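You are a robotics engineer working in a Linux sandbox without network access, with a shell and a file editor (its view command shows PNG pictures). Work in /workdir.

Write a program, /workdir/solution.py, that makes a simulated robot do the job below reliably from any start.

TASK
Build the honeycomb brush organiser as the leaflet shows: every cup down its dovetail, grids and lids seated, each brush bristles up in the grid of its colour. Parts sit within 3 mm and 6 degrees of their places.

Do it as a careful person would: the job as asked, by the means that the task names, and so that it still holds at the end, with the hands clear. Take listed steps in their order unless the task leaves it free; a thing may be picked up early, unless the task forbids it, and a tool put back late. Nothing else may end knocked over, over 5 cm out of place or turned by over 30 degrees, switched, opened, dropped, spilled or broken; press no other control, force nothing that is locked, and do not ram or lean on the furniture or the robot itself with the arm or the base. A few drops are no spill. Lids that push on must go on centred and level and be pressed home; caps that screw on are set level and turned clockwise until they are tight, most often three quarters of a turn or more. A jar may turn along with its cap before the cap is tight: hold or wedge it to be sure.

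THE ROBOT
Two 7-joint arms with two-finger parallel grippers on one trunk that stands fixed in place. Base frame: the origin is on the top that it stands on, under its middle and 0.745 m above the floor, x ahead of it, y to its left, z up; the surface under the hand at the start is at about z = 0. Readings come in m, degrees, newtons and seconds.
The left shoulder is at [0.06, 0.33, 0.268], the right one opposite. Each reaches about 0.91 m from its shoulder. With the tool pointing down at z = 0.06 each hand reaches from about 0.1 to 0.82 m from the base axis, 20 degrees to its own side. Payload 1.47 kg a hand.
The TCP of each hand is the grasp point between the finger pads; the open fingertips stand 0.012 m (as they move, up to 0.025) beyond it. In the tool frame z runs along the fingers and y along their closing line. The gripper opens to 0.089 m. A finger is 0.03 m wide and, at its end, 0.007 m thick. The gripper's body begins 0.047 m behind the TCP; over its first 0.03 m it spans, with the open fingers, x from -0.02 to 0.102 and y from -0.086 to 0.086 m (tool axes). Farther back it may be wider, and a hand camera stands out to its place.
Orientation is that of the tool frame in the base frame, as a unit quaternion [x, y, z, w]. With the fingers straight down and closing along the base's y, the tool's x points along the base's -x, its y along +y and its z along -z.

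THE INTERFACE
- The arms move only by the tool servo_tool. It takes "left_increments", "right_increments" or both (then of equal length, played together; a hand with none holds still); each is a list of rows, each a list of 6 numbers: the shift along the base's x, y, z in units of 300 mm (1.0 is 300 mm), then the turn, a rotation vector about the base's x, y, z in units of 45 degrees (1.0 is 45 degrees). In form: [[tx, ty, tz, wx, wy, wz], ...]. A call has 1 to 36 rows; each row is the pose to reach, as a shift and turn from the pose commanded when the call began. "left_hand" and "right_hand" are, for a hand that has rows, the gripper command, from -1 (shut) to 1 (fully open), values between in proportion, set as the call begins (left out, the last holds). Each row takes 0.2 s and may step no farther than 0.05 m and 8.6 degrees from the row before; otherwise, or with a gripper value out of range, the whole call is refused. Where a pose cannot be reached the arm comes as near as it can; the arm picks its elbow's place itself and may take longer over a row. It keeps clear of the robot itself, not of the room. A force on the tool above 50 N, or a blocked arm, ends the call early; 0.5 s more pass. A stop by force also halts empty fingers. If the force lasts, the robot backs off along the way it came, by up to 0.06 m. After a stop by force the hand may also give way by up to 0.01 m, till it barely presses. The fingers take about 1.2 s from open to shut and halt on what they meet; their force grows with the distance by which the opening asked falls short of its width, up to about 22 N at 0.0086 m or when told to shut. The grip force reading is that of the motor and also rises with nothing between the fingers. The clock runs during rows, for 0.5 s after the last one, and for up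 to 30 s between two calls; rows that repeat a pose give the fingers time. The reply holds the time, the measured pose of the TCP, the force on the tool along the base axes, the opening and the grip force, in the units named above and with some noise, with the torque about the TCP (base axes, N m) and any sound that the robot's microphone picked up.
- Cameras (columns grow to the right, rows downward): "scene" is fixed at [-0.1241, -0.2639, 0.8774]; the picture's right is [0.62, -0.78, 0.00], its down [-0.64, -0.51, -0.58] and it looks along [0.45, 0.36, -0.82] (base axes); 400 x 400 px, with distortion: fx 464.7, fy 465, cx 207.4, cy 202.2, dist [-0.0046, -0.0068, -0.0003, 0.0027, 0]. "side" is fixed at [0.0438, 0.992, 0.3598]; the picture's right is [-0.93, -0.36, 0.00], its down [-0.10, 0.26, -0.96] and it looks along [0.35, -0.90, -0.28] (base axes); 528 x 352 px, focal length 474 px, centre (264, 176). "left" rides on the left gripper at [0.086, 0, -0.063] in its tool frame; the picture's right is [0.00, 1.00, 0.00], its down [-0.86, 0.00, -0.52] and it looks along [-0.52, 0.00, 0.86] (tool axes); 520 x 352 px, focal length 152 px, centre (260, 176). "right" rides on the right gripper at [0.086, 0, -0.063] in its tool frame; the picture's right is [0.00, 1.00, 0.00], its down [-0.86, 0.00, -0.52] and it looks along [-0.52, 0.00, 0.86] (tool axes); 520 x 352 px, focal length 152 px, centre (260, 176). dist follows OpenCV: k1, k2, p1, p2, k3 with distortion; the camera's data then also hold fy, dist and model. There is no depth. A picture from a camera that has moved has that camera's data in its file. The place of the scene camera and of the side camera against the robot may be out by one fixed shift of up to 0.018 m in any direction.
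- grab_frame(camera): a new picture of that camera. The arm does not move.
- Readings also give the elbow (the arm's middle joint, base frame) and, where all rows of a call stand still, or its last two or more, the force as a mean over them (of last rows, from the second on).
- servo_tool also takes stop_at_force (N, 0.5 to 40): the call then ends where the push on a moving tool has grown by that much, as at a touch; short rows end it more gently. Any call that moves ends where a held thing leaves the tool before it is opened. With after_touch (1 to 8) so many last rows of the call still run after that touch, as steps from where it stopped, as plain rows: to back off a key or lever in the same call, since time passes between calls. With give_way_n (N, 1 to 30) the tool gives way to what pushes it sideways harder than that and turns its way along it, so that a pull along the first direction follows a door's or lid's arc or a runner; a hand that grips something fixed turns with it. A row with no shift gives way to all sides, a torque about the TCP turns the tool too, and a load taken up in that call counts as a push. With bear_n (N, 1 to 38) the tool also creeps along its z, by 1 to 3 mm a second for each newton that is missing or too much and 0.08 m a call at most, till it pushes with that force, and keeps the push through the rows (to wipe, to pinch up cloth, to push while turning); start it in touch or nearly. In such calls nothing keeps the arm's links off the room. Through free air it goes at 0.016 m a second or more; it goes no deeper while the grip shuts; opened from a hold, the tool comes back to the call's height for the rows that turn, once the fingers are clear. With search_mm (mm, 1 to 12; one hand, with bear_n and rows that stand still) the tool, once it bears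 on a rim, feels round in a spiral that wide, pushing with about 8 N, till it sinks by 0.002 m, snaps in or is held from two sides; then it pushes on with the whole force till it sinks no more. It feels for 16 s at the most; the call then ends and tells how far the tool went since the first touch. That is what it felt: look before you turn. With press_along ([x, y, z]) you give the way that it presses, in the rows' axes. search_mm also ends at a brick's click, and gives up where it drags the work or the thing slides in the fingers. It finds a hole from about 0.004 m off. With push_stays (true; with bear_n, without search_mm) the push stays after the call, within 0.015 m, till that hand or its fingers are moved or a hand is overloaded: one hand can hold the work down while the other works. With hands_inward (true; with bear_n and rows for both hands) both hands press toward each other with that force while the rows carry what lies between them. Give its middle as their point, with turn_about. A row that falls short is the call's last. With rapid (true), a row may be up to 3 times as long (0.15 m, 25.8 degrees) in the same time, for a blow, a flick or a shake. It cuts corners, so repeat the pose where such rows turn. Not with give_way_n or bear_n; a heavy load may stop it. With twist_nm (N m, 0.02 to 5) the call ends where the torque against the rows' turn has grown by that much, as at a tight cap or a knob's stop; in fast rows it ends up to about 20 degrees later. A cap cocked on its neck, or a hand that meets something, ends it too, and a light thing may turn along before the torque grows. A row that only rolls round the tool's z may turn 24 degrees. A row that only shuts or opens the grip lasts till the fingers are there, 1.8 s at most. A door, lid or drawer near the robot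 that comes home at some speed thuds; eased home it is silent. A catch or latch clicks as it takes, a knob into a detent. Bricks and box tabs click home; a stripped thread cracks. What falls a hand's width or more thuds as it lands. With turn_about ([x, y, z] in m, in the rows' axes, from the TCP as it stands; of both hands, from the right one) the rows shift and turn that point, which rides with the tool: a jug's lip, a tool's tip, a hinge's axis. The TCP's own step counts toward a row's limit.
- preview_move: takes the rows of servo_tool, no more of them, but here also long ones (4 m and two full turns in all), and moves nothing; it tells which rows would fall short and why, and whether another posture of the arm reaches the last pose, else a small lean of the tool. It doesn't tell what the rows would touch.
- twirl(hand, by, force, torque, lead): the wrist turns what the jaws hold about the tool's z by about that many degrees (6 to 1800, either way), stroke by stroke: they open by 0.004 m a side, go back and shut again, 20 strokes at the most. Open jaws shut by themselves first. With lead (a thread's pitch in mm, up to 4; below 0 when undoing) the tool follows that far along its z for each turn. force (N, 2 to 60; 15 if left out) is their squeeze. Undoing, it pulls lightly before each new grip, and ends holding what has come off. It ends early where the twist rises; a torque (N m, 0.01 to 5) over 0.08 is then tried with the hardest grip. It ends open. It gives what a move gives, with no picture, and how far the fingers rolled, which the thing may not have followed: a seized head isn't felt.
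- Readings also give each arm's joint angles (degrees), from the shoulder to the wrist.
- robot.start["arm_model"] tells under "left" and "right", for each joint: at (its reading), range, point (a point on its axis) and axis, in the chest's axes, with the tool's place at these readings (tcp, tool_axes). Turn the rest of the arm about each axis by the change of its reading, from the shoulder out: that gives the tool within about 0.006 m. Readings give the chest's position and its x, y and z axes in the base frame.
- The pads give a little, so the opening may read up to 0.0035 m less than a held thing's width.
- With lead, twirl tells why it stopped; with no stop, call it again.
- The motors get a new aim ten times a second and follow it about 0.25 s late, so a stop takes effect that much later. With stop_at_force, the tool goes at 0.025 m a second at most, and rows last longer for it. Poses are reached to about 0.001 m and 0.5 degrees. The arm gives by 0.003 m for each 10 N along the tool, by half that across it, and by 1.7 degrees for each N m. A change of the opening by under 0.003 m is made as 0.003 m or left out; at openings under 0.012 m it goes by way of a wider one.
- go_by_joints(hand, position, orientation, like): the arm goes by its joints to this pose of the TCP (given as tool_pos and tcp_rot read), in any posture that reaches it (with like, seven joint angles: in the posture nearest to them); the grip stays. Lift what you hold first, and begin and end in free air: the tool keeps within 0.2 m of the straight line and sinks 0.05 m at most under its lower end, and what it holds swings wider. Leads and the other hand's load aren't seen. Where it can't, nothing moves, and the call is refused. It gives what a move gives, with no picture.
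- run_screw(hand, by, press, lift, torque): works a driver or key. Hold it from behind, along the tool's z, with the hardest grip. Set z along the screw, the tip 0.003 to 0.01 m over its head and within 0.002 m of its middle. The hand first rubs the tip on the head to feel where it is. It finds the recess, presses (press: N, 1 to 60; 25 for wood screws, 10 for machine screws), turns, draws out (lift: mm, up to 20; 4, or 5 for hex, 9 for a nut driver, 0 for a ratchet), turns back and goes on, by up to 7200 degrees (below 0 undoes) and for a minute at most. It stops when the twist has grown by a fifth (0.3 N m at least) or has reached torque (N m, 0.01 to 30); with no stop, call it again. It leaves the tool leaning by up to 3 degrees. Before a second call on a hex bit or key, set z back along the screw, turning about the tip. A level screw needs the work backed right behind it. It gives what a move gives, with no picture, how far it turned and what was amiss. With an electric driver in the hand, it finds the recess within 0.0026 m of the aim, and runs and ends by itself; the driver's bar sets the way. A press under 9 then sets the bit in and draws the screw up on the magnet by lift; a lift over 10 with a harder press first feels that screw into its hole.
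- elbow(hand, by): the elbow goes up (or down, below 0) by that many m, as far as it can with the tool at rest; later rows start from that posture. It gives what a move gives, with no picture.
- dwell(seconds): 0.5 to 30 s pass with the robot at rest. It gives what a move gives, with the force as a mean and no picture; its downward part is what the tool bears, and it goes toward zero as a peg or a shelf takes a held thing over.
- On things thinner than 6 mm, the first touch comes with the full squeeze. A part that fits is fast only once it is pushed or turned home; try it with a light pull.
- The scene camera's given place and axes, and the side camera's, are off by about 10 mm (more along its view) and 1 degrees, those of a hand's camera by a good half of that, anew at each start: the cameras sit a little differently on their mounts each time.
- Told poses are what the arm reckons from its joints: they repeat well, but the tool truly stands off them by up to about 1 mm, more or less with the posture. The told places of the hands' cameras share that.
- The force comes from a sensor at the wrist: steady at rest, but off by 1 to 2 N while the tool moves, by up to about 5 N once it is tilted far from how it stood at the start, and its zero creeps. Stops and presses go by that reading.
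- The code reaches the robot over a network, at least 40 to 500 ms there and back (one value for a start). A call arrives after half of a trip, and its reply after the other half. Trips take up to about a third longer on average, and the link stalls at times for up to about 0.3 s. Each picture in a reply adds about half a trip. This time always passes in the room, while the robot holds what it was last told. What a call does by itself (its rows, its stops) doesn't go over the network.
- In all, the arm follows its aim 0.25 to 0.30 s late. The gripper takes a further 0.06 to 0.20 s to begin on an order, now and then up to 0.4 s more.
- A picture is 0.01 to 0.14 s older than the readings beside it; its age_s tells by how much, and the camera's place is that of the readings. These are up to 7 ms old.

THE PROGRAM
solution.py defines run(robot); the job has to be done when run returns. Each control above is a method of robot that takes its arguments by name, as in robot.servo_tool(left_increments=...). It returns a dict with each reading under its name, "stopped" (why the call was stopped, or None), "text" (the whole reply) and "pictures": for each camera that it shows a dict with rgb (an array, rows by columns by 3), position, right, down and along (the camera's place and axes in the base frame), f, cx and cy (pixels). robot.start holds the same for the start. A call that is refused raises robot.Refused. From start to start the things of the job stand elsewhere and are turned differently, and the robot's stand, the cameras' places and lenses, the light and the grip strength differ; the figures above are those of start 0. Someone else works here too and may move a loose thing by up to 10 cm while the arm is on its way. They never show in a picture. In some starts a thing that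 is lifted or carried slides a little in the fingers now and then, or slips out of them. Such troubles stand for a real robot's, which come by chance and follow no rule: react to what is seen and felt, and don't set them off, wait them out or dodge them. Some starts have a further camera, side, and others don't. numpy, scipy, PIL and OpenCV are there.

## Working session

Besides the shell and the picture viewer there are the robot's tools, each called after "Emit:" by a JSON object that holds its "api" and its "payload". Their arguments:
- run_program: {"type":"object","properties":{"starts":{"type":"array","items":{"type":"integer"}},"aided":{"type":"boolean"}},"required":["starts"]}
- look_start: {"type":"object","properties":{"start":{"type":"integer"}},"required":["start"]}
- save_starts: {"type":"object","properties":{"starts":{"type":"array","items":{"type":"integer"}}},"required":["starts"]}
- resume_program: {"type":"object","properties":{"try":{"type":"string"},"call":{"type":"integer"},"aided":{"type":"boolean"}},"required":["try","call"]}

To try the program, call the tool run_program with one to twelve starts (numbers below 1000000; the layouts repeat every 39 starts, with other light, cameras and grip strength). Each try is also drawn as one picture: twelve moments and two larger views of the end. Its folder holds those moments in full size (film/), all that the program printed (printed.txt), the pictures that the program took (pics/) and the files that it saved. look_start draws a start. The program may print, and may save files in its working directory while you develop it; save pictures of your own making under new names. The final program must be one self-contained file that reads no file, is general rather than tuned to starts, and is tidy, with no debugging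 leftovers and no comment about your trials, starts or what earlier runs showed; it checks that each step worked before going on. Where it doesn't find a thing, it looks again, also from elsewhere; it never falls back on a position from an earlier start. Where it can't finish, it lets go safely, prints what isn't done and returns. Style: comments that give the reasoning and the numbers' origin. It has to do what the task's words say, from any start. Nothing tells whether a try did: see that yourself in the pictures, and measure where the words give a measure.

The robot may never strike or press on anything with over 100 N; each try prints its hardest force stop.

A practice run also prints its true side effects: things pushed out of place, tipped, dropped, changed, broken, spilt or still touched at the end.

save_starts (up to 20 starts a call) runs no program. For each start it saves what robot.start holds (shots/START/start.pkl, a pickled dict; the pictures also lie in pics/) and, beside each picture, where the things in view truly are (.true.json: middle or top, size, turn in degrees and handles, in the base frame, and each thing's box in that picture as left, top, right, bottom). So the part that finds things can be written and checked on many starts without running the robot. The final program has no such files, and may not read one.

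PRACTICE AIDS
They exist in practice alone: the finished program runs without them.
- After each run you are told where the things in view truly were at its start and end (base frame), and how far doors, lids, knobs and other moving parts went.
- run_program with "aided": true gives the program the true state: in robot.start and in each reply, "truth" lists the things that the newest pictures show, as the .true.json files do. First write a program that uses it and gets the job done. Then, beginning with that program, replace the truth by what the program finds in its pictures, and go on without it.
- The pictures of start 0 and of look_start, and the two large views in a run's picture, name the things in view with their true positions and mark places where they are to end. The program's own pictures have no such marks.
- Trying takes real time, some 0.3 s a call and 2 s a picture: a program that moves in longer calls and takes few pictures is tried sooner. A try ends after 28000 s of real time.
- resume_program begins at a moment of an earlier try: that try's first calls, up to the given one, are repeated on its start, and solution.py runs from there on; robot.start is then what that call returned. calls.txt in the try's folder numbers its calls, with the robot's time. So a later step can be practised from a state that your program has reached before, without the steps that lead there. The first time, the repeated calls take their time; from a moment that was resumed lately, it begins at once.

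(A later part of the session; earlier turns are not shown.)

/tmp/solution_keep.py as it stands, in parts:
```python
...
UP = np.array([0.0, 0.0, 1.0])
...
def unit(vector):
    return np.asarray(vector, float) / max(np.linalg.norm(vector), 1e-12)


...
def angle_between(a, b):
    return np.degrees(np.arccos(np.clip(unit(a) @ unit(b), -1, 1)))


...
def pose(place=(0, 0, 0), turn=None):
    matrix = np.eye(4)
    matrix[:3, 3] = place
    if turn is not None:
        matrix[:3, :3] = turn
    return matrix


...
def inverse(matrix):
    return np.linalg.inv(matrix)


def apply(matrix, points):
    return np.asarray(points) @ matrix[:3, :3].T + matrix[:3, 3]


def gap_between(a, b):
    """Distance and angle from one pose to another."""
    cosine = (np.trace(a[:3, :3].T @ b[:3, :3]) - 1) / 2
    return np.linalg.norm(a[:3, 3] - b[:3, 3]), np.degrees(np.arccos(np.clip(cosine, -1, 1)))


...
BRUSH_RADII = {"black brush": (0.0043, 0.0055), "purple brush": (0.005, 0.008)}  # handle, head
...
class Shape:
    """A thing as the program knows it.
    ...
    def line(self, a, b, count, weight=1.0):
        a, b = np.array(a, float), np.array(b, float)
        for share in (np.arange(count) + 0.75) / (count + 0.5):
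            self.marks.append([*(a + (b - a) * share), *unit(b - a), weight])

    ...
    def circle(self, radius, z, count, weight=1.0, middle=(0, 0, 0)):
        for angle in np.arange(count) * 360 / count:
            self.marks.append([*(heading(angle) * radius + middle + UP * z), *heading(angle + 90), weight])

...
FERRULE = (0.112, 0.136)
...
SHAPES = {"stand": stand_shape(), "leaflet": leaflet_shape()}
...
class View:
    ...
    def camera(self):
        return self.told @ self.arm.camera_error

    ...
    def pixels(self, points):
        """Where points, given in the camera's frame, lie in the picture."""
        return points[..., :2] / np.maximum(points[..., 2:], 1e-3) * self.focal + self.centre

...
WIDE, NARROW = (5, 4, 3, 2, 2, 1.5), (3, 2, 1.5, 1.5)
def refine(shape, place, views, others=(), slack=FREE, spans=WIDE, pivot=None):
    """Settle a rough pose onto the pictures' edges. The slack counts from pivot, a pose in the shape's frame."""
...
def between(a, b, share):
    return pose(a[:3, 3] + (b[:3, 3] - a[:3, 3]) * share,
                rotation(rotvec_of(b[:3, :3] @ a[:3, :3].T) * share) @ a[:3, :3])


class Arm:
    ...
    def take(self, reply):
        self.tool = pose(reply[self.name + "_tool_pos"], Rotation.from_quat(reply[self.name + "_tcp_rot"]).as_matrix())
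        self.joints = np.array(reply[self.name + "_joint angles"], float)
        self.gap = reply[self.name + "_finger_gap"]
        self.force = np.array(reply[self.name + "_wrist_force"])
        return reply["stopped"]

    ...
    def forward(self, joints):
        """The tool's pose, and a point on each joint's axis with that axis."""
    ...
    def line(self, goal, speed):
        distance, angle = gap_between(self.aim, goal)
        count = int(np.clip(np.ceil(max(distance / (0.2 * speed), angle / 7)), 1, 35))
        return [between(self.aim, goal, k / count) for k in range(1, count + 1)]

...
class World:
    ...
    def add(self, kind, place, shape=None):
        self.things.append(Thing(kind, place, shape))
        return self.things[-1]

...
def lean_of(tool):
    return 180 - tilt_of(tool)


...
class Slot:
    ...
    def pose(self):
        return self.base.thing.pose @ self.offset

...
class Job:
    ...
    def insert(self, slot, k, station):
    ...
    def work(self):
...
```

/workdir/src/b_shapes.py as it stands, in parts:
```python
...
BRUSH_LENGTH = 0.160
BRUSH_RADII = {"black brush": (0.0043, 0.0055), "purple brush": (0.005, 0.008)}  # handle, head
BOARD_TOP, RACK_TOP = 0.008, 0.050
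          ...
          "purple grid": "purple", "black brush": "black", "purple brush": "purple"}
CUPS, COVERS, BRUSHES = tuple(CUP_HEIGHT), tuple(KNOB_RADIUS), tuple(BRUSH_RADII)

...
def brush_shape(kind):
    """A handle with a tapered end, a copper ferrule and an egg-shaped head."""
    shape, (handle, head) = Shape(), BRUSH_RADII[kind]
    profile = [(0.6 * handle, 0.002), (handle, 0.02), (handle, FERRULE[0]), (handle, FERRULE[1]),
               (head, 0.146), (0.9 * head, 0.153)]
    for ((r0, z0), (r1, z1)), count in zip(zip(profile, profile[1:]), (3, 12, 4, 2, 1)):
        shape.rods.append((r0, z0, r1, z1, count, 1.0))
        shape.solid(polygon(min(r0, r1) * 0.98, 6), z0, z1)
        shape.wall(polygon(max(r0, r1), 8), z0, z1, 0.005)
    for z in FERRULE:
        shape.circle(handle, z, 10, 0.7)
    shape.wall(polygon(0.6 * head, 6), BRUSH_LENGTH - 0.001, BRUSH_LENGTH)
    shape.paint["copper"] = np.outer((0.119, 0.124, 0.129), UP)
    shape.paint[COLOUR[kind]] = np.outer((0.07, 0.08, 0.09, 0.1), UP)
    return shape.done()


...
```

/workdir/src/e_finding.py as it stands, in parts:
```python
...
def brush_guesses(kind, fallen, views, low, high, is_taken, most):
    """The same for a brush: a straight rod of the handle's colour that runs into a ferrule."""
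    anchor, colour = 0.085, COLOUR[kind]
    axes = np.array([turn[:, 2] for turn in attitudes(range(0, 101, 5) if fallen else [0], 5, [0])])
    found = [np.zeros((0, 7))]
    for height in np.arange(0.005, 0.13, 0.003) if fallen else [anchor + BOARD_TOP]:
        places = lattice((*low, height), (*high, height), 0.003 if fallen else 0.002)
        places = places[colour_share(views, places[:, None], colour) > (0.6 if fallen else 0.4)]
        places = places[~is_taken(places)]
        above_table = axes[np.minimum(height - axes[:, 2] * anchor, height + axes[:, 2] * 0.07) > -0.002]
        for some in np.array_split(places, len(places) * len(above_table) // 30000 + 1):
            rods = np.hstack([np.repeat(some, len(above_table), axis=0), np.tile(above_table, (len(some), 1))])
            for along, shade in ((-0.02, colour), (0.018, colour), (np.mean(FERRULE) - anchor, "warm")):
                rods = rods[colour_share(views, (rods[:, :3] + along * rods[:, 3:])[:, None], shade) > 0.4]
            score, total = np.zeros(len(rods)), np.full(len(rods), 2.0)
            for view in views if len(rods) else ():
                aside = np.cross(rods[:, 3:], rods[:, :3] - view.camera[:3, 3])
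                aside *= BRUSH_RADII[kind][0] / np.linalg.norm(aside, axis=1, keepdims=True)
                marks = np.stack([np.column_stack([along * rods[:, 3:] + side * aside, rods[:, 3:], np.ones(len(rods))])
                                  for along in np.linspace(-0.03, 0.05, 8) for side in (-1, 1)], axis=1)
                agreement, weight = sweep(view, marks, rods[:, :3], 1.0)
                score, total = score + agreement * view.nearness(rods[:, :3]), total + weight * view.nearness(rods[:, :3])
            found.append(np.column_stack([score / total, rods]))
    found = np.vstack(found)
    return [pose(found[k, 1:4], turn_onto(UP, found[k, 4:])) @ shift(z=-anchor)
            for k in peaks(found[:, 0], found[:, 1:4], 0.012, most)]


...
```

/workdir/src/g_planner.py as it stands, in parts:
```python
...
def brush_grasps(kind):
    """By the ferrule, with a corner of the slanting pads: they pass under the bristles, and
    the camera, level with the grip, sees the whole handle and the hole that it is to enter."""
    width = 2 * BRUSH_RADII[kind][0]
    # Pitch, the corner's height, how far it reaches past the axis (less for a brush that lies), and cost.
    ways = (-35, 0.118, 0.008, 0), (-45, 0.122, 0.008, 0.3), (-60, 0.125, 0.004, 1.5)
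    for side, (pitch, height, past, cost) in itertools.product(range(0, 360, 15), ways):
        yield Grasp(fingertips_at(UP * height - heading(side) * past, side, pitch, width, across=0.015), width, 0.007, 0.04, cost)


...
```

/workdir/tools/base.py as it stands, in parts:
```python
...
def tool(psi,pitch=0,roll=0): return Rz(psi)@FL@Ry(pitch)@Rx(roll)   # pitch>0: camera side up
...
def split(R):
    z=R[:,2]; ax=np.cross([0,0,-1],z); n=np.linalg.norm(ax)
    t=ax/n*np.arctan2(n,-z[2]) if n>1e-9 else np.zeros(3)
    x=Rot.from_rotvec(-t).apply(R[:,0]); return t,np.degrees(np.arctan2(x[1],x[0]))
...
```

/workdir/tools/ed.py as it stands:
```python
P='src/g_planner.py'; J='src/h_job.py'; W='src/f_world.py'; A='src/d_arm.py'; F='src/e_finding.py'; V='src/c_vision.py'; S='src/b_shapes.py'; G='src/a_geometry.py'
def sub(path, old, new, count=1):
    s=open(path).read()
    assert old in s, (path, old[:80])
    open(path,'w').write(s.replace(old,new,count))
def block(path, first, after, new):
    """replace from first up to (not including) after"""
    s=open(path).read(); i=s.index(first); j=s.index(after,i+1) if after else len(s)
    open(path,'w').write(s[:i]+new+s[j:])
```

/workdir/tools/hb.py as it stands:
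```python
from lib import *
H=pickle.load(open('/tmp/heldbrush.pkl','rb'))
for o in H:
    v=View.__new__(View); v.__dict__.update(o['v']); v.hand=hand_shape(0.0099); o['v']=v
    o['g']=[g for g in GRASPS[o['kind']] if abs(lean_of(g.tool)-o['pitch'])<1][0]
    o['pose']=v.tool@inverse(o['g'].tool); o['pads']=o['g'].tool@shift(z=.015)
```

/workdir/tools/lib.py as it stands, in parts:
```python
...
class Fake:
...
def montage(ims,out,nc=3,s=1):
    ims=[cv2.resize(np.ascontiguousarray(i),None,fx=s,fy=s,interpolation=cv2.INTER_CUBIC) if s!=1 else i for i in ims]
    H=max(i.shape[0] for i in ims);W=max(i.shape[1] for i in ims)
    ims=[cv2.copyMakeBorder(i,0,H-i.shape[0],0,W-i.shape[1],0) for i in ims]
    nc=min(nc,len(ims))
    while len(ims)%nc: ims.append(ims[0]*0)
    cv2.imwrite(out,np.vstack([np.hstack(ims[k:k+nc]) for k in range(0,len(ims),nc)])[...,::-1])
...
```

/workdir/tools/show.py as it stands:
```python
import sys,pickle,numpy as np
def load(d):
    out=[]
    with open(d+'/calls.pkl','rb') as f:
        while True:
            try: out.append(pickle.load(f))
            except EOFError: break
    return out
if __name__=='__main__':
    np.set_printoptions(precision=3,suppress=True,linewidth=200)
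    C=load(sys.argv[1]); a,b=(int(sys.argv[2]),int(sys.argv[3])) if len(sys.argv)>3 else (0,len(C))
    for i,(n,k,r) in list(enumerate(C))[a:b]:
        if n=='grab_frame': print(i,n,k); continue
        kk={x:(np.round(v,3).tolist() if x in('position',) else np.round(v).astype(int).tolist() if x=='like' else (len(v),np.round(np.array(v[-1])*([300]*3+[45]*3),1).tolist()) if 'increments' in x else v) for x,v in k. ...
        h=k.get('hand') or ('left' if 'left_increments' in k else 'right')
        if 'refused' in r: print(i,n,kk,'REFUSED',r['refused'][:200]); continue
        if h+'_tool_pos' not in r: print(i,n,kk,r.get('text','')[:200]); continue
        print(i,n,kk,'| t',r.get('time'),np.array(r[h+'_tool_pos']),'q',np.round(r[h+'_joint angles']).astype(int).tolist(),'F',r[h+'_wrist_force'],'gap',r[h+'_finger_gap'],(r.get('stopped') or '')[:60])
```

```bash
cd /workdir && ./py - <<'EOF'
from ed import *
sub(S,'''BRUSH_RADII = {"black brush": (0.0043, 0.0055), "purple brush": (0.005, 0.008)}  # handle, head''','''HANDLE, FERRULE_WIDTH = 0.0046, 0.010     # the handle's radius; what the jaws read on the ferrule
HEAD_RADIUS = {"black brush": 0.0055, "purple brush": 0.008}''')
sub(S,'tuple(BRUSH_RADII)','tuple(HEAD_RADIUS)')
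sub(S,'''    shape, (handle, head) = Shape(), BRUSH_RADII[kind]
    profile = [(0.6 * handle, 0.002), (handle, 0.02), (handle, FERRULE[0]), (handle, FERRULE[1]),
''','''    shape, head = Shape(), HEAD_RADIUS[kind]
    profile = [(0.0027, 0.002), (HANDLE, 0.023), (HANDLE, FERRULE[0]), (HANDLE, FERRULE[1]),
''')
sub(S,'shape.circle(handle, z, 10, 0.7)','shape.circle(HANDLE, z, 10, 0.7)')
sub(F,'BRUSH_RADII[kind][0] /','HANDLE /')
sub(P,'''    width = 2 * BRUSH_RADII[kind][0]
''','''    width = FERRULE_WIDTH
''')
s=open(F).read()
s+='''

def tones_along(view, place, heights, aside=0.0):
    """The picture's tones at these heights of a rod, or that far beside it."""
    across = unit(np.cross(place[:3, 2], view.camera[:3, 3] - place[:3, 3]))
    spots = view.pixels(apply(inverse(view.camera), apply(place, np.outer(heights, UP)) + aside * across))
    return cv2.remap(view.tones, np.float32(spots[None]), None, cv2.INTER_LINEAR, borderMode=cv2.BORDER_REPLICATE)[0]


def ferrule_shift(view, place):
    """By how much a held brush's ferrule begins higher than its pose says: where the colour turns warm."""
    heights = FERRULE[0] + np.arange(-0.035, 0.015, 0.00025)
    red, _, blue = sum(tones_along(view, place, heights, aside) for aside in (-0.0025, 0, 0.0025)).T
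    steps = np.convolve((red - blue) / (red + blue), np.repeat([1, -1], 20), "valid")
    # The edge in sight is on the near side of the rod.
    eye = apply(inverse(place), view.camera[:3, 3])
    seen = heights[20 + steps.argmax()]
    return seen + (eye[2] - seen) * HANDLE / np.hypot(*eye[:2]) - FERRULE[0]


def tip_shift(view, place):
    """The same for the handle's end; or None if it does not stand out from what is behind it."""
    heights = np.arange(0.06, -0.04, -0.00025)
    tones = [tones_along(view, place, heights, aside) for aside in (0, -0.0065, 0.0065)]
    core, left, right = np.linalg.norm(tones - np.median(tones[0][heights > 0.04], axis=0), axis=2)
    first = np.argmax((core > 30) & (heights < 0.04))       # shading on the handle stays under 20
    contrast = core[first:first + 20].max()
    end = first - 8 + np.argmax(core[first - 8:] > contrast / 2) if first else 0
    if not first or contrast < 45 or min(np.median(side[end - 32:end]) for side in (left, right)) < 30:
        return None
    return heights[end] + 0.0005    # a rounded end, seen aslant, looks half a millimetre longer
'''
open(F,'w').write(s)
EOF
cat > /tmp/t.py <<'EOF'
from hb import *
ims=[]
for k,o in enumerate(H):
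    v=o['v']; f=refine(SHAPES[o['kind']],o['pose'],[v],(),(.01,1,.01,1,.01,1),WIDE,o['pads']); P=f.pose
    fs=ferrule_shift(v,P); ts=tip_shift(v,P)
    print(k,o['s'],o['kind'][0],o['n'],'fer %.1f'%(fs*1000),'tip',None if ts is None else round(ts*1000,1),end=' | ' if k%3<2 else '\n')
    c=v.pixels(apply(inverse(v.camera)@P,np.zeros(3))).round().astype(int)
    im=cv2.resize(v.rgb[c[1]-25:c[1]+25,c[0]-15:c[0]+15],None,fx=3,fy=3,interpolation=cv2.INTER_CUBIC)
    if ts is not None:
        q=(v.pixels(apply(inverse(v.camera)@P,UP*(ts-.0005)))-c+(15,25)+.5)*3
        cv2.line(im,(int(q[0]-25),int(q[1])),(int(q[0]-10),int(q[1])),(0,255,0)); cv2.line(im,(int(q[0]+25),int(q[1])),(int(q[0]+10),int(q[1])),(0,255,0))
    cv2.putText(im,str(k),(2,145),0,.5,(255,0,0),1); ims.append(im)
montage(ims,'v/a.png',15,1)
EOF
./py /tmp/t.py
```

```text
0 3 b 0 fer -0.4 tip -0.0 | 1 3 b 1 fer -0.1 tip None | 2 3 p 0 fer 0.8 tip 0.7
3 3 p 1 fer 0.8 tip None | 4 3 p 2 fer 0.6 tip 3.0 | 5 3 p 3 fer 0.6 tip None
6 3 b 0 fer -0.4 tip -0.0 | 7 3 b 1 fer -0.1 tip 4.5 | 8 3 b 0 fer -0.6 tip 1.7
9 3 b 1 fer -0.6 tip None | 10 3 p 0 fer -0.4 tip -2.0 | 11 3 p 1 fer -0.6 tip -12.8
12 3 p 2 fer -0.4 tip -5.8 | 13 3 p 3 fer 1.1 tip -17.5 | 14 3 p 4 fer 1.1 tip None
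15 3 p 5 fer 1.1 tip None | 16 3 p 6 fer 1.8 tip None | 17 3 p 7 fer 1.8 tip None
18 3 p 8 fer 1.8 tip -32.8 | 19 3 p 9 fer 2.8 tip None | 20 3 p 0 fer 0.1 tip -5.0
21 3 p 1 fer 0.6 tip None | 22 3 p 2 fer 0.1 tip -2.5 | 23 3 p 0 fer 0.9 tip -0.5
24 3 p 1 fer 1.3 tip -13.3 | 25 3 p 2 fer 1.6 tip None | 26 5 b 0 fer 0.9 tip 1.0
27 5 b 1 fer 0.6 tip None | 28 5 p 0 fer 0.9 tip -0.5 | 29 5 p 1 fer 1.1 tip None
30 5 p 2 fer 1.1 tip None | 31 5 p 3 fer 1.1 tip -0.0 | 32 5 p 4 fer 1.1 tip -2.0
33 5 p 5 fer 1.6 tip None | 34 5 p 6 fer 1.4 tip 0.7 | 35 5 p 7 fer 1.4 tip None
36 5 p 8 fer 1.4 tip 1.2 | 37 5 p 0 fer 1.8 tip 0.5 | 38 5 p 1 fer 2.1 tip None
39 5 p 0 fer 0.4 tip -0.5 | 40 5 p 1 fer 0.1 tip None | 41 6 b 0 fer -0.4 tip None
42 6 b 1 fer -0.4 tip None | 43 6 p 0 fer -0.2 tip -1.3 | 44 6 p 1 fer 0.1 tip None
45 6 p 2 fer 0.1 tip None | 46 6 p 3 fer 0.1 tip -0.3 | 47 6 p 4 fer 0.3 tip -0.3
48 6 p 5 fer 0.3 tip 0.5 | 49 6 p 6 fer 0.5 tip 1.2 | 50 6 p 7 fer 0.1 tip 0.2
51 6 p 0 fer -0.9 tip -1.3 | 52 6 p 1 fer -1.1 tip -6.8 | 53 6 b 0 fer -0.4 tip 2.2
54 6 b 1 fer 0.1 tip 1.2 | 55 6 p 0 fer -0.2 tip -3.3 | 56 6 p 1 fer 0.3 tip None
57 6 p 2 fer 0.8 tip None | 58 6 p 3 fer 0.8 tip None | 59 6 p 4 fer 1.0 tip None
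60 6 p 5 fer 0.5 tip -12.0 | 61 6 p 6 fer 1.3 tip -15.8 | 62 6 p 0 fer 0.1 tip 0.5
63 6 p 1 fer 0.1 tip None | 64 6 p 2 fer 0.3 tip None | 65 6 p 3 fer 1.3 tip None
66 6 p 4 fer 1.8 tip None | 67 6 p 5 fer 1.5 tip -5.8 | 68 6 p 6 fer 2.5 tip -15.3
69 6 p 7 fer 2.5 tip None | 70 6 p 8 fer 2.5 tip -12.3 | 71 6 p 9 fer 3.7 tip None
72 6 p 0 fer -2.1 tip 19.7 | 
```

View /workdir/v/a.png

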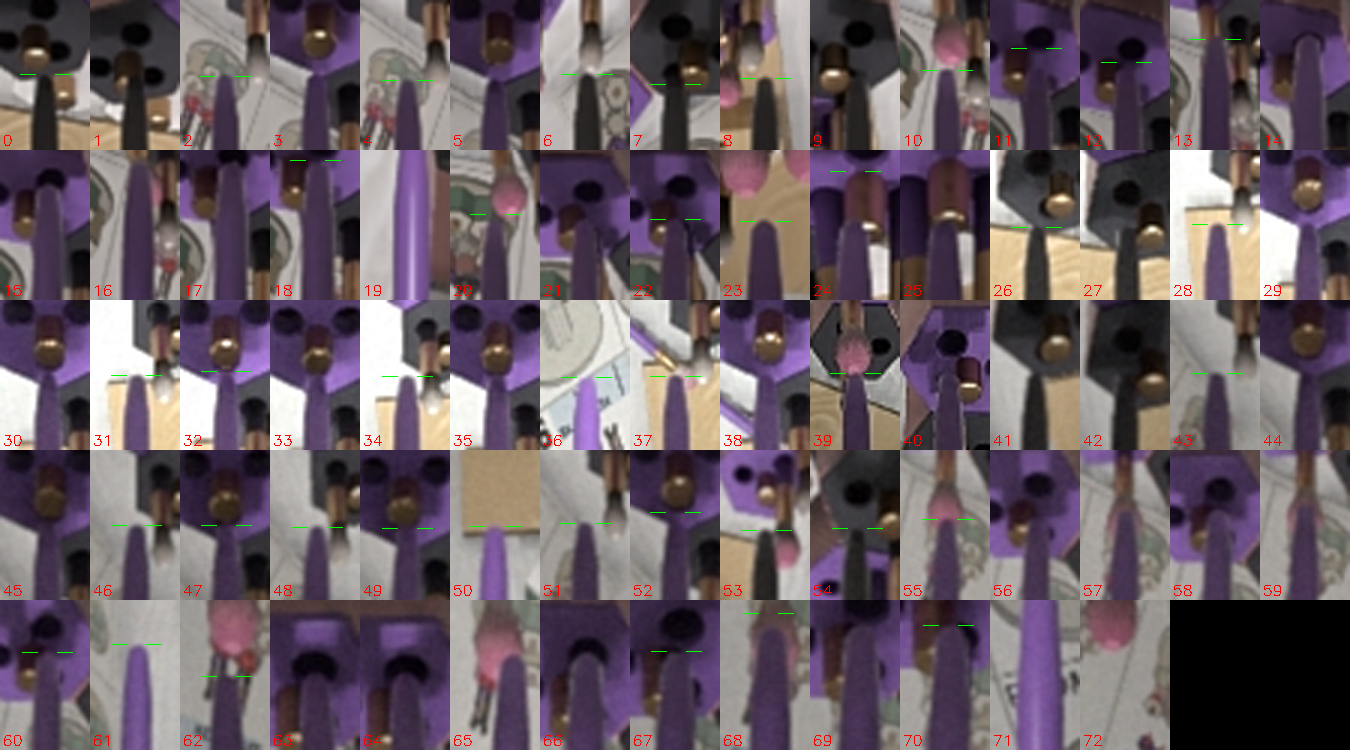

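```bash
cd /workdir && cat > /tmp/t.py <<'EOF'
from lib import *
import glob
rows=[]
for d in sorted(glob.glob('runs/01[237]_start*')):
    if not os.path.exists(d+'/calls.pkl'): continue
    C=load(d); rb=Fake(C[0][2]); A={n:Arm(rb,n) for n in('left','right')}
    for i,(n,k,r) in enumerate(C):
        if n=='go_by_joints':
            a=A[k['hand']]; q0=a.joints.copy(); q1=np.array(k['like']); T=[a.forward(q)[0] for q in np.linspace(q0,q1,21)]
            dev=max(gap_between(t,between(T[0],T[-1],s))[1] for t,s in zip(T,np.linspace(0,1,21)))
            up=[t[:3,:3].T@UP for t in T]
            tip0=max(angle_between(u,up[0]) for u in up); tipend=angle_between(up[0],up[-1])
            leans=[lean_of(t) for t in T]; P=np.array([t[:3,3] for t in T])
            held=a.gap<0.075 and r.get(a.name+'_gripper_force',C[i-1][2].get(a.name+'_gripper_force',0))>15 or ('refused' in r and held)
            rows.append((d[5:],i,'refused' in r,held,dev,tip0,tipend,max(leans),leans[0],leans[-1],P[:,2].min()-min(P[0,2],P[-1,2]),q0,q1,r.get('refused','')))
        if 'left_tool_pos' in r:
            for a in A.values(): a.take(r)
seen=set()
for r in rows:
    if r[2]:
        key=(r[0],tuple(r[11].round(-1)),tuple(r[12].round(-1)))
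        if key in seen: continue
        seen.add(key)
        print(r[0],r[1],'REF held',r[3],'dev %.0f tip %.0f/%.0f lean %.0f (%.0f %.0f) sink %.3f'%r[4:11],r[11].round(),r[12].round(),r[13][:250])
ok=[r for r in rows if not r[2] and r[3]]
print(len(ok))
for r in sorted(ok,key=lambda r:-r[4])[:8]+sorted(ok,key=lambda r:-np.abs(r[11]-r[12])[4])[:8]: print(r[0],r[1],'ok','dev %.0f tip %.0f/%.0f lean %.0f (%.0f %.0f) sink %.3f'%r[4:11],r[11].round(),r[12].round())
EOF
./py /tmp/t.py
```

```text
013_start5 144 REF held True dev 174 tip 77/77 lean 77 (0 77) sink -0.001 [ -20.  -36.   17.  148. -169.  -67. -130.] [  1. -40.   8. 143. -85.  -2.  20.] it found no way there; nothing moved
013_start5 146 REF held True dev 175 tip 76/76 lean 76 (0 76) sink -0.001 [ -20.  -36.   17.  148. -169.  -67. -130.] [-12. -41.  21. 143. -80.  -2.  16.] it found no way there; nothing moved
013_start5 148 REF held True dev 176 tip 82/82 lean 82 (0 82) sink -0.001 [ -20.  -36.   17.  148. -169.  -67. -130.] [-31. -48.  36. 142. -69.   2.   6.] it found no way there; nothing moved
013_start5 150 REF held True dev 24 tip 68/68 lean 68 (0 68) sink -0.004 [ -20.  -36.   17.  148. -169.  -67. -130.] [ 18. -39.   8. 151. -85.   1. -30.] it found no way there; nothing moved
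013_start5 152 REF held True dev 174 tip 68/68 lean 68 (0 68) sink -0.004 [ -20.  -36.   17.  148. -169.  -67. -130.] [ 18. -39.   8. 151. -85.   1.  -7.] it found no way there; nothing moved
013_start5 154 REF held True dev 21 tip 68/68 lean 68 (0 68) sink -0.004 [ -20.  -36.   17.  148. -169.  -67. -130.] [ 18. -39.   8. 151. -85.   1. -52.] it found no way there; nothing moved
013_start5 156 REF held True dev 18 tip 68/68 lean 68 (0 68) sink -0.004 [ -20.  -36.   17.  148. -169.  -67. -130.] [ 18. -39.   8. 151. -85.   1. -75.] it found no way there; nothing moved
013_start5 158 REF held True dev 173 tip 68/68 lean 68 (0 68) sink -0.004 [ -20.  -36.   17.  148. -169.  -67. -130.] [ 18. -39.   8. 151. -85.   1.  15.] it found no way there; nothing moved
017_start0 110 REF held True dev 24 tip 62/62 lean 62 (0 62) sink -0.004 [ -23.  -37.   16.  149. -170.  -67. -160.] [   2.  -32.   10.  146. -102.  -15.  -32.] it found no way there; nothing moved
017_start0 112 REF held True dev 22 tip 62/62 lean 62 (1 62) sink -0.004 [ -23.  -37.   16.  149. -170.  -67. -160.] [ -9. -33.  20. 146. -97. -14. -36.] it found no way there; nothing moved
017_start0 114 REF held True dev 26 tip 64/64 lean 64 (1 64) sink -0.002 [ -23.  -37.   16.  149. -170.  -67. -160.] [  13.  -33.   -0.  146. -107.  -14.  -27.] it found no way there; nothing moved
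017_start0 117 REF held True dev 176 tip 82/62 lean 65 (62 0) sink 0.000 [  -7.  -31.    9.  145. -102.  -15.  -85.] [ 13. -21.   0. 139.  -0.  62.  28.] it found no way there; nothing moved
017_start0 119 REF held True dev 19 tip 68/62 lean 65 (62 0) sink 0.000 [  -7.  -31.    9.  145. -102.  -15.  -85.] [ 13. -22.   0. 139.  -0.  62. -17.] it found no way there; nothing moved
017_start0 121 REF held True dev 174 tip 94/62 lean 65 (62 0) sink 0.000 [  -7.  -31.    9.  145. -102.  -15.  -85.] [ 13. -21.   0. 139.  -0.  62.  73.] it found no way there; nothing moved
017_start0 123 REF held True dev 19 tip 62/62 lean 65 (62 0) sink 0.000 [  -7.  -31.    9.  145. -102.  -15.  -85.] [ 13. -22.   0. 139.  -0.  62. -62.] it found no way there; nothing moved
017_start0 125 REF held True dev 173 tip 103/62 lean 65 (62 0) sink 0.000 [  -7.  -31.    9.  145. -102.  -15.  -85.] [ 13. -20.   0. 138.  -0.  62. 118.] it found no way there; nothing moved
017_start0 127 REF held True dev 22 tip 62/62 lean 65 (62 0) sink 0.000 [  -7.  -31.    9.  145. -102.  -15.  -85.] [  12.  -21.    0.  139.   -0.   62. -108.] it found no way there; nothing moved
017_start0 129 REF held True dev 172 tip 110/62 lean 65 (62 0) sink 0.000 [  -7.  -31.    9.  145. -102.  -15.  -85.] [ 13. -20.   0. 138.  -0.  62. 163.] it found no way there; nothing moved
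311
012_start1 91 ok dev 180 tip 0/0 lean 0 (0 0) sink 0.000 [  -7.  -27.    0.  143.    0.   63. -123.] [ 27. -21.   0. 138.  -0.  62. 120.]
012_start1 421 ok dev 180 tip 6/5 lean 5 (5 0) sink 0.000 [ 20. -28.  -1. 152.   5.  55. -76.] [-65. -20.   0. 147.   0.  53.  70.]
012_start1 475 ok dev 180 tip 6/5 lean 5 (5 1) sink 0.000 [ 20. -28.  -0. 152.   6.  55. -76.] [-64. -20.   0. 147.  -0.  53.  55.]
012_start1 619 ok dev 180 tip 6/5 lean 5 (5 0) sink 0.000 [ 26. -25.  -0. 148.  -5.  59. 126.] [ 59. -32.   0. 156.   0.  56. -31.]
012_start1 645 ok dev 180 tip 7/5 lean 5 (5 0) sink 0.000 [ 26. -25.  -1. 148.  -5.  59. 126.] [ 59. -32.   0. 156.  -0.  56. -76.]
013_start1 67 ok dev 180 tip 0/0 lean 0 (0 0) sink 0.000 [  -8.  -27.    1.  143.    1.   63. -124.] [ 27. -21.   0. 138.  -0.  62. 120.]
013_start3 110 ok dev 180 tip 0/0 lean 0 (0 0) sink 0.000 [-34. -37.   0. 154.   0.  63. 160.] [ 10. -24.   0. 145.  -0.  59. -71.]
013_start3 182 ok dev 180 tip 0/0 lean 0 (0 0) sink 0.000 [-50. -19.   0. 143.   0.  56. 158.] [ 24. -35.   0. 155.  -0.  60.   3.]
017_start5 523 ok dev 32 tip 90/90 lean 59 (31 59) sink 0.000 [ 33.  -8.   6. 111. -24.  96. -52.] [ -35.  -33.    0.  162.   70.   64. -121.]
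017_start0 100 ok dev 17 tip 74/74 lean 70 (5 70) sink 0.000 [  -6.  -75.    1.  172.    6.   83. -104.] [ -16.  -54.   11.  164.  -80.   13. -134.]
017_start0 101 ok dev 12 tip 70/70 lean 70 (70 0) sink -0.003 [ -15.  -54.   10.  164.  -81.   14. -134.] [ -27.  -34.   20.  156. -167.  -57. -163.]
017_start6 467 ok dev 178 tip 40/1 lean 35 (35 35) sink -0.010 [40. 12.  2. 96. 37. 66. 94.] [ 50. -36.   0. 139. -36.  76. -88.]
017_start3 432 ok dev 175 tip 34/1 lean 35 (34 35) sink -0.035 [  59.   -9.    1.  120.  -35.   56. -103.] [ -9. -14.   0. 120.  34.  86.  68.]
017_start0 116 ok dev 13 tip 62/62 lean 62 (1 62) sink -0.003 [ -23.  -37.   16.  149. -170.  -67. -160.] [  -8.  -31.   10.  145. -102.  -15.  -84.]
017_start6 567 ok dev 14 tip 50/50 lean 36 (36 16) sink 0.000 [ 48. -35.   2. 139. -36.  74. -88.] [ -24.  -11.    1.   98.   16.   95. -131.]
017_start3 612 ok dev 20 tip 74/74 lean 60 (17 60) sink -0.003 [   3.  -24.  -10.  117.   12.   81. -106.] [ 48.  22.   0.  84. -34. 125. -38.]
```

```bash
cd /workdir && head -75 runs/017_start0/printed.txt | grep -v "^[0-9]* travel" | cut -c1-220; ./py tools/show.py runs/017_start0 60 100 | cut -c1-200 | grep -B4 -A4 -i "left the" | head -30
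```

```text
34 calibrated left 7 0.81 (0.273 0.141 0.000 y30 t0) d(2.9 2.8 -7.5|0.5 -0.1 0.2)
60 calibrated right 5 0.69 (0.273 0.141 0.000 y-90 t0) d(-0.5 3.4 0.6|-0.5 -0.1 0.7)
60 world stand(0.273 0.141 0.000 y-90 t0); leaflet(0.501 0.205 0.001 y-7 t30); black brush(0.364 -0.206 0.009 y-0 t1); black brush(0.367 -0.117 0.009 y-0 t1); purple brush(0.408 -0.115 0.009 y6 t0); tall(0.363 0.301 0.00
93 world stand(0.273 0.141 0.000 y-90 t0); leaflet(0.501 0.205 0.001 y-7 t30); black brush(0.364 -0.206 0.009 y-0 t1); black brush(0.367 -0.117 0.009 y-0 t1); purple brush(0.408 -0.115 0.009 y6 t0); tall(0.363 0.301 0.00
93 PICK tall (0.363 0.301 0.004 y143 t11) right grasp (0.000 0.000 0.092 y-30 t0) cost 0.0 0.0 0.0 to (0.319 0.167 0.012 y-150 t0)
99 sight tall 0.48 77 like 1.00 d(-0.6 -0.5 -0.7|0.7 0.5 -0.4)
99 rail [14, -9, -4, 0, -3, -7]
101 sight tall 0.56 81 like 1.00 d(0.1 0.0 1.1|-0.2 -0.2 -0.5)
101 rail [16, -11, -4, 0, -4, -10]
103 down d(0.5 0.2 0.1|0.1 -0.1 -0.1) [-0.2  0.5  0.4]
105 grip 0.0516 [-0.3  0.3  0.6]
109 held tall 0.57 83 d(-0.7 0.0 -0.2|0.2 -0.7 -0.3)
109 stand 0.71 95 d(0.2 0.0 -0.0|0.0 -0.0 -0.1)
111 held tall 0.55 83 d(0.1 0.0 -0.2|-0.0 -0.0 -0.2)
111 stand 0.65 97 d(0.0 -0.3 -0.0|0.0 -0.0 0.0)
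114 entry None d(-0.0 -0.1 -0.3|0.4 -0.1 0.3) [-0.1  0.3 -0.1]
118 lower 5 d(0.4 0.7 0.2|0.1 -0.1 0.3) [-0.5 -0.2  1.5]
122 stand 0.65 98 d(0.2 0.2 0.0|0.0 -0.0 0.1)
122 seated? tall 0.57 75 d(-0.3 0.8 -0.6|0.6 0.3 0.0)
122 PICK tall (0.230 0.323 0.005 y56 t14) left grasp (0.004 -0.007 0.094 y-60 t30) cost 1.6 0.6 0.0 to (0.319 0.114 0.012 y150 t0)
135 sight tall 0.73 90 like 1.00 d(-0.2 1.3 0.3|0.8 -0.1 0.1)
135 rail [12, 1, -2, -14, -27, -15]
136 sight tall 0.70 97 like 1.00 d(0.0 0.0 0.7|0.1 -0.1 0.1)
136 rail [20, 1, -2, -10, -31, -20]
139 down d(0.6 0.3 -0.4|0.3 0.2 0.3) [-0.1 -0.1  0.3]
141 grip 0.0592 [-0.2 -0.1  0.5]
   STOP 90 servo_tool stopped in row 5 (left hand): the held thing left the tool; the commanded pose is now the measured one
Setback: the left hand was stopped on its way.
The part has slipped out of the fingers.
153 world stand(0.273 0.141 -0.000 y-90 t0); leaflet(0.501 0.205 0.001 y-7 t30); black brush(0.364 -0.206 0.009 y-0 t1); black brush(0.367 -0.117 0.009 y-0 t1); purple brush(0.408 -0.115 0.009 y6 t0); tall(0.319 0.167 0.
153 PICK tall (0.207 0.316 -0.000 y64 t0) left grasp (0.000 0.000 0.092 y-30 t0) cost 0.0 1.4 0.6 to (0.319 0.114 0.012 y150 t0)
162 sight tall 0.65 76 like 1.00 d(-0.4 0.6 0.5|0.3 -0.0 -0.6)
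162 rail [16, -5, -1, -1, 0, -2]
163 sight tall 0.68 80 like 1.00 d(-0.2 -0.3 -0.5|-0.1 0.1 0.6)
163 rail [20, -7, -1, -1, -2, -4]
165 down d(0.3 -0.3 0.0|0.3 0.2 -0.0) [-0.2  0.1  0.3]
167 grip 0.0513 [-0.2  0.   0.7]
```

```bash
cd /workdir && awk '$1>=60 && $1<670 || $1=="Setback:"' runs/017_start5/printed.txt | grep -vE "travel|rail|down d" | cut -c1-125 | awk '/PICK (lid|black grid|purple grid)/{p=1} p' | grep -vE " sight | grip" | head -120
```

```text
382 PICK lid (0.235 0.014 0.008 y41 t2) left grasp (0.000 0.000 0.039 y-30 t0) cost 0.0 0.0 0.5 to (0.294 0.196 0.051 y57 t0)
400 held lid 0.73 34 d(-2.6 0.6 -0.2|0.1 1.3 -1.5)
400 stand 0.58 442 d(0.3 0.1 0.0|0.0 -0.0 -0.0)
400 base 0.60 40 d(-0.1 0.2 -0.0|-0.0 -0.0 0.0)
402 held lid 0.76 34 d(-0.4 0.1 0.1|0.2 0.6 -0.0)
402 stand 0.55 395 d(-0.2 -0.4 -0.0|0.0 -0.0 0.2)
402 base 0.67 25 d(-0.0 -0.0 -0.0|0.0 0.0 -0.1)
406 entry None d(-0.1 0.2 -0.0|-0.2 0.2 0.1) [-0.2 -0.5 -0.3]
407 lower 5 d(0.2 -0.4 1.4|-0.2 0.2 0.1) [-0.2 -0.6  0.8]
408 lower 12 d(0.3 -0.3 1.2|-0.4 0.2 -0.0) [-4.6 -1.2  9.8]
414 stand 0.57 411 d(0.4 0.4 0.0|0.0 -0.0 -0.2)
414 seated? lid 0.72 40 d(0.1 -0.2 -1.0|1.1 -0.2 0.6)
414 PICK purple grid (0.317 -0.024 0.008 y30 t1) left grasp (0.000 0.000 0.039 y-30 t0) cost 0.0 0.2 0.3 to (0.399 0.190 0.09
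431 held purple grid 0.60 42 d(0.4 0.8 -1.2|-0.1 -0.3 0.9)
431 stand 0.62 213 d(-0.4 0.3 -0.0|0.0 -0.0 0.2)
431 base 0.67 49 d(-0.1 0.0 0.0|-0.0 -0.0 -0.1)
433 held purple grid 0.57 40 d(0.1 -0.2 -0.1|-0.0 -0.4 1.4)
433 stand 0.63 204 d(0.0 0.3 -0.0|0.0 -0.0 -0.1)
433 base 0.73 45 d(-0.1 -0.0 0.0|0.0 -0.0 -0.0)
438 entry None d(0.5 -0.1 0.3|0.1 0.1 0.2) [ 0.  -0.5 -0.4]
439 lower 5 d(1.5 -0.3 2.8|0.0 0.1 0.2) [ 0.  -0.5  0.5]
441 lower 12 d(1.5 -0.2 2.7|-0.1 -0.0 0.2) [-0.3 -0.3  0.7]
444 stand 0.60 211 d(-0.0 -0.5 -0.0|0.0 -0.0 0.1)
444 seated? purple grid 0.67 68 d(1.0 0.3 1.1|0.2 0.7 1.1)
444 PICK black grid (0.385 0.000 0.007 y30 t1) left grasp (0.000 0.000 0.039 y-30 t0) cost 0.0 0.3 0.3 to (0.375 0.237 0.095 
461 held black grid 0.66 44 d(-0.9 0.9 -1.3|-0.4 1.0 0.3)
461 stand 0.60 235 d(0.4 -0.0 0.0|0.0 -0.0 -0.2)
461 base 0.65 55 d(-0.1 -0.3 0.0|0.0 -0.0 -0.1)
463 held black grid 0.64 44 d(0.2 -0.0 -0.4|-0.0 0.5 -0.0)
463 stand 0.62 219 d(-0.4 0.3 0.0|0.0 -0.0 0.2)
463 base 0.76 47 d(-0.1 0.0 0.0|0.0 -0.0 0.1)
464 held black grid 0.65 42 d(0.2 -0.1 -0.3|0.0 0.2 0.4)
464 stand 0.60 223 d(0.3 -0.2 0.0|0.0 -0.0 -0.1)
464 base 0.69 48 d(-0.1 0.1 0.0|0.0 -0.0 -0.0)
468 entry None d(-0.0 0.3 -0.1|0.1 -0.1 0.2) [ 0.  -0.6 -0.5]
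470 lower 5 d(0.4 -0.5 1.9|0.1 -0.3 0.2) [-0.1 -0.6  0.4]
470 lower 12 d(1.6 -0.4 1.8|-0.1 -0.0 0.1) [-2.9 -0.8 10.2]
476 stand 0.61 234 d(0.1 0.3 0.0|0.0 -0.0 -0.2)
476 seated? black grid 0.68 68 d(2.3 0.8 2.0|-0.7 -0.7 0.1)
Setback: the black grid is not seated.
476 PICK black grid (0.377 0.238 0.097 y-63 t1) left grasp (0.000 0.000 0.039 y0 t0) cost 0.0 0.0 0.3 to (0.375 0.237 0.095 y
489 held black grid 0.70 41 d(-1.2 0.7 0.3|-0.1 -2.0 -0.0)
489 stand 0.61 412 d(0.0 0.2 0.0|-0.0 0.0 0.2)
489 base 0.68 47 d(0.3 0.2 0.0|0.0 0.0 -0.3)
491 held black grid 0.74 41 d(-0.0 0.1 0.2|-0.0 -0.6 -0.4)
491 stand 0.65 414 d(0.1 -0.2 0.0|-0.0 0.0 -0.0)
491 base 0.76 49 d(-0.0 0.2 0.0|-0.0 0.0 0.0)
496 entry None d(-0.6 -1.2 -0.2|0.2 0.3 -0.2) [-0.2 -0.8 -0.8]
497 lower 5 d(0.7 -0.7 9.2|0.2 0.3 -0.2) [ 0.1 -0.5 -0.1]
498 lower 10 d(0.5 -1.1 8.7|0.4 0.3 -0.2) [-0.3 -0.6 -0.6]
500 entry 0 d(0.7 1.6 0.2|-0.2 0.1 -0.2) [ 0.  -0.7 -0.5]
502 lower 5 d(1.4 1.2 8.2|-0.1 -0.2 -0.2) [ 0.2 -0.5  0.4]
503 lower 10 d(1.7 2.1 8.1|-0.3 -0.3 -0.1) [ 0.1 -1.   1.4]
506 entry 120 d(-2.5 -0.1 -0.2|0.2 -0.1 -0.2) [-0.1 -0.4 -0.4]
508 lower 5 d(-2.0 -0.4 8.6|0.2 -0.1 -0.2) [-0.1 -0.5 -0.6]
509 lower 10 d(-1.4 0.4 7.8|0.2 0.0 -0.2) [-0.8 -0.3  1.7]
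512 entry 240 d(0.4 -1.0 -0.3|-0.4 0.2 0.3) [-0.2 -0.5 -0.4]
514 lower 5 d(1.5 -1.1 8.4|-0.4 0.2 0.3) [-0.2 -0.5  0.4]
515 lower 10 d(1.1 -1.5 8.2|-0.4 -0.0 0.3) [ 0.2 -0.3  0.2]
519 entry 60 d(-0.8 1.6 0.3|0.2 0.1 -0.2) [-0.2 -0.6 -0.5]
521 lower 5 d(0.0 1.4 -0.7|0.2 0.1 -0.2) [-0.2 -0.7  0.4]
522 lower 12 d(-0.2 1.1 -0.8|0.2 0.0 -0.2) [ 0.1 -0.1  3.3]
526 stand 0.61 398 d(-0.2 0.3 0.0|-0.0 0.0 -0.2)
526 seated? black grid 0.63 65 d(0.9 -0.5 0.1|0.1 1.0 -1.0)
526 PICK lid (0.250 -0.075 0.008 y150 t1) left grasp (-0.000 -0.000 0.039 y150 t0) cost 0.0 0.0 0.4 to (0.323 0.240 0.073 y17
543 held lid 0.58 33 d(-0.5 0.8 -0.4|-0.2 -0.7 0.2)
543 stand 0.63 462 d(0.3 -0.4 0.0|-0.0 0.0 0.1)
543 base 0.68 37 d(-0.1 -0.2 0.0|0.0 0.0 -0.3)
545 held lid 0.68 35 d(0.0 0.2 0.3|0.0 -0.4 0.1)
545 stand 0.62 439 d(-0.3 -0.1 0.0|0.0 0.0 -0.1)
545 base 0.69 29 d(0.2 0.1 0.0|-0.0 0.0 0.2)
550 entry None d(0.0 0.0 0.0|-0.3 -0.1 0.3) [-0.4 -0.4 -0.5]
551 lower 5 d(-0.1 -0.5 1.9|-0.2 -0.0 0.5) [-0.4 -0.8  0. ]
552 lower 12 d(0.8 -0.6 1.8|-0.4 -0.2 0.3) [-3.7 -0.5 10.6]
558 stand 0.63 416 d(0.1 0.3 0.0|-0.0 0.0 0.1)
558 seated? lid 0.68 44 d(0.7 0.4 0.9|-0.9 -0.1 1.2)
558 PICK lid (0.212 -0.179 0.005 y-99 t15) left grasp (-0.003 0.006 0.042 y120 t15) cost 0.5 0.0 0.3 to (0.371 0.147 0.073 y-
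575 held lid 0.52 32 d(-1.3 0.2 -0.6|-0.1 -2.4 -0.9)
575 stand 0.54 425 d(0.4 -0.1 0.0|0.0 -0.0 -0.2)
575 base 0.60 45 d(-0.3 0.0 0.0|-0.0 -0.0 0.3)
577 held lid 0.65 32 d(-0.4 0.4 0.4|-0.2 -2.0 1.0)
577 stand 0.58 397 d(-0.3 -0.0 0.0|0.0 -0.0 0.2)
577 base 0.65 26 d(0.0 0.0 0.0|-0.0 0.0 0.1)
579 held lid 0.66 32 d(-0.1 -0.0 0.3|0.0 -1.0 -0.3)
579 stand 0.59 394 d(-0.4 0.2 0.0|0.0 -0.0 0.1)
579 base 0.72 26 d(-0.0 -0.2 0.0|0.0 0.0 0.1)
583 entry None d(0.4 -0.5 -0.5|-0.3 0.1 0.0) [ 0.  -0.5 -0.3]
584 lower 5 d(0.4 -0.9 7.7|-0.3 0.1 0.0) [ 0.2 -0.7 -0.3]
586 lower 10 d(1.4 -0.4 1.8|-0.4 0.0 0.0) [-1.4  1.4  8.7]
587 lower 12 d(2.4 -0.8 1.6|-0.6 0.0 0.0) [-0.5 -0.4  1.4]
591 stand 0.59 390 d(0.5 -0.0 0.0|0.0 -0.0 -0.2)
591 seated? lid 0.78 41 d(1.5 0.0 0.6|1.4 0.1 1.6)
591 PICK lid (0.312 -0.134 0.007 y30 t0) left grasp (-0.006 0.003 0.042 y150 t15) cost 0.5 0.0 0.3 to (0.318 0.149 0.051 y57 
612 held lid 0.55 31 d(-1.0 0.3 -1.1|-0.3 -2.1 4.3)
612 stand 0.64 357 d(-0.2 -0.4 -0.0|0.0 -0.0 -0.1)
612 base 0.57 73 d(-0.1 -0.0 -0.0|0.0 0.0 -0.2)
614 held lid 0.60 32 d(0.1 -0.1 -0.0|-0.1 -1.2 0.5)
614 stand 0.62 298 d(0.5 0.2 0.0|0.0 0.0 -0.1)
614 base 0.68 54 d(0.1 -0.0 0.0|0.0 0.0 -0.1)
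619 entry None d(-0.1 1.5 0.4|0.3 -0.1 0.2) [-0.4 -0.5 -0.6]
621 lower 5 d(-0.2 1.0 6.9|0.2 -0.0 0.1) [-0.7 -2.6 -0.7]
622 lower 10 d(0.4 0.3 2.6|-0.0 -0.2 -0.0) [-0.6 -1.9  0.8]
623 lower 12 d(0.5 0.1 2.5|0.2 -0.0 0.1) [-0.3 -0.7  1.1]
627 stand 0.65 346 d(-0.1 -0.3 -0.0|0.0 -0.0 0.2)
627 seated? lid 0.76 50 d(-0.7 -0.6 1.0|1.0 -2.2 0.9)
627 PICK black brush (0.365 -0.066 0.008 y6 t0) left grasp (-0.019 0.000 0.130 y180 t35) cost 0.0 0.0 0.1 to (0.387 0.229 0.0
648 held black brush 0.83 40 d(-0.4 0.7 -1.5|0.1 0.3 -0.2)
648 stand 0.66 387 d(-0.3 -0.5 0.0|-0.0 0.0 -0.0)
648 base 0.68 69 d(0.3 -0.3 -0.0|0.0 0.0 0.0)
650 held black brush 0.83 40 d(0.2 0.1 -0.3|0.1 -0.1 -0.1)
650 stand 0.66 400 d(-0.1 0.4 0.0|0.0 0.0 -0.0)
650 base 0.62 67 d(0.1 -0.1 0.0|0.0 0.0 -0.1)
654 entry None d(0.3 0.5 0.2|0.0 -0.2 0.2) [-0.4 -0.9 -0.8]
659 lower 5 d(0.4 0.2 3.3|0.1 -0.1 0.1) [-0.3 -0.5  0.5]
663 stand 0.63 454 d(0.2 -0.2 0.0|-0.0 0.0 -0.0)
663 seated? black brush 0.59 26 d(0.1 0.2 0.4|-0.4 -0.4 0.1)
663 PICK purple brush (0.365 -0.110 0.008 y1 t1) left grasp (-0.019 0.000 0.130 y180 t35) cost 0.0 0.0 0.8 to (0.400 0.203 0.
Setback: something is in the way of the purple brush.
Setback: something is in the way of the purple brush.
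Setback: something is in the way of the purple brush.
```

```bash
cd /workdir && cp /tmp/solution_keep.py tools/sol017.py && cat > tools/snap.py <<'EOF'
"""replay a run with the solution that made it; dump world snapshots at each look"""
import sys,pickle,io,contextlib,numpy as np,copy
sys.path.insert(0,'/workdir/tools')
from show import load
d,sol=sys.argv[1:3]
src=open(sol).read().split('# ---- development only')[0]
G={}; exec(compile(src,sol,'exec'),G)
C=load(d)
class R:
    class Refused(Exception): pass
    def __init__(s): s.start=C[0][2]; s.i=0; s.t=0
    def __getattr__(s,name):
        def call(**k):
            s.i+=1
            if s.i>=len(C) or C[s.i][0]!=name: raise SystemError('diverged at %d of %d'%(s.i,len(C)))
            r=C[s.i][2]
            if 'refused' in r: raise s.Refused(r['refused'])
            s.t=r.get('time',s.t)
            if name=='grab_frame':
                a=[a for a in job.arms if a.name==k['camera']][0]
                S.append(dict(i=s.i,t=s.t,arm=a.name,gap=a.gap,held=a.held and a.held.kind,grasp=a.held and a.grasp.tool.copy(),
                    things=[(t.kind,t.pose.copy(),bool(t.slot)) for t in job.world.things if t is not a.held and t.kind!='rack'],err=a.camera_error.copy()))
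            return r
        return call
S=[]; rb=R(); job=G['Job'](rb); G['DEV']=rb
try:
    with contextlib.redirect_stdout(io.StringIO()): job.work()
except SystemError as e: print(e)
pickle.dump(S,open(d+'/snaps.pkl','wb')); print(d,len(S))
EOF
nproc; for s in 0 3 5 6; do ./py tools/snap.py runs/017_start$s tools/sol017.py & done; wait
```

```text
2
dev abort
runs/017_start0 39
runs/017_start3 140
dev abort
runs/017_start5 145
dev abort
runs/017_start6 137
```

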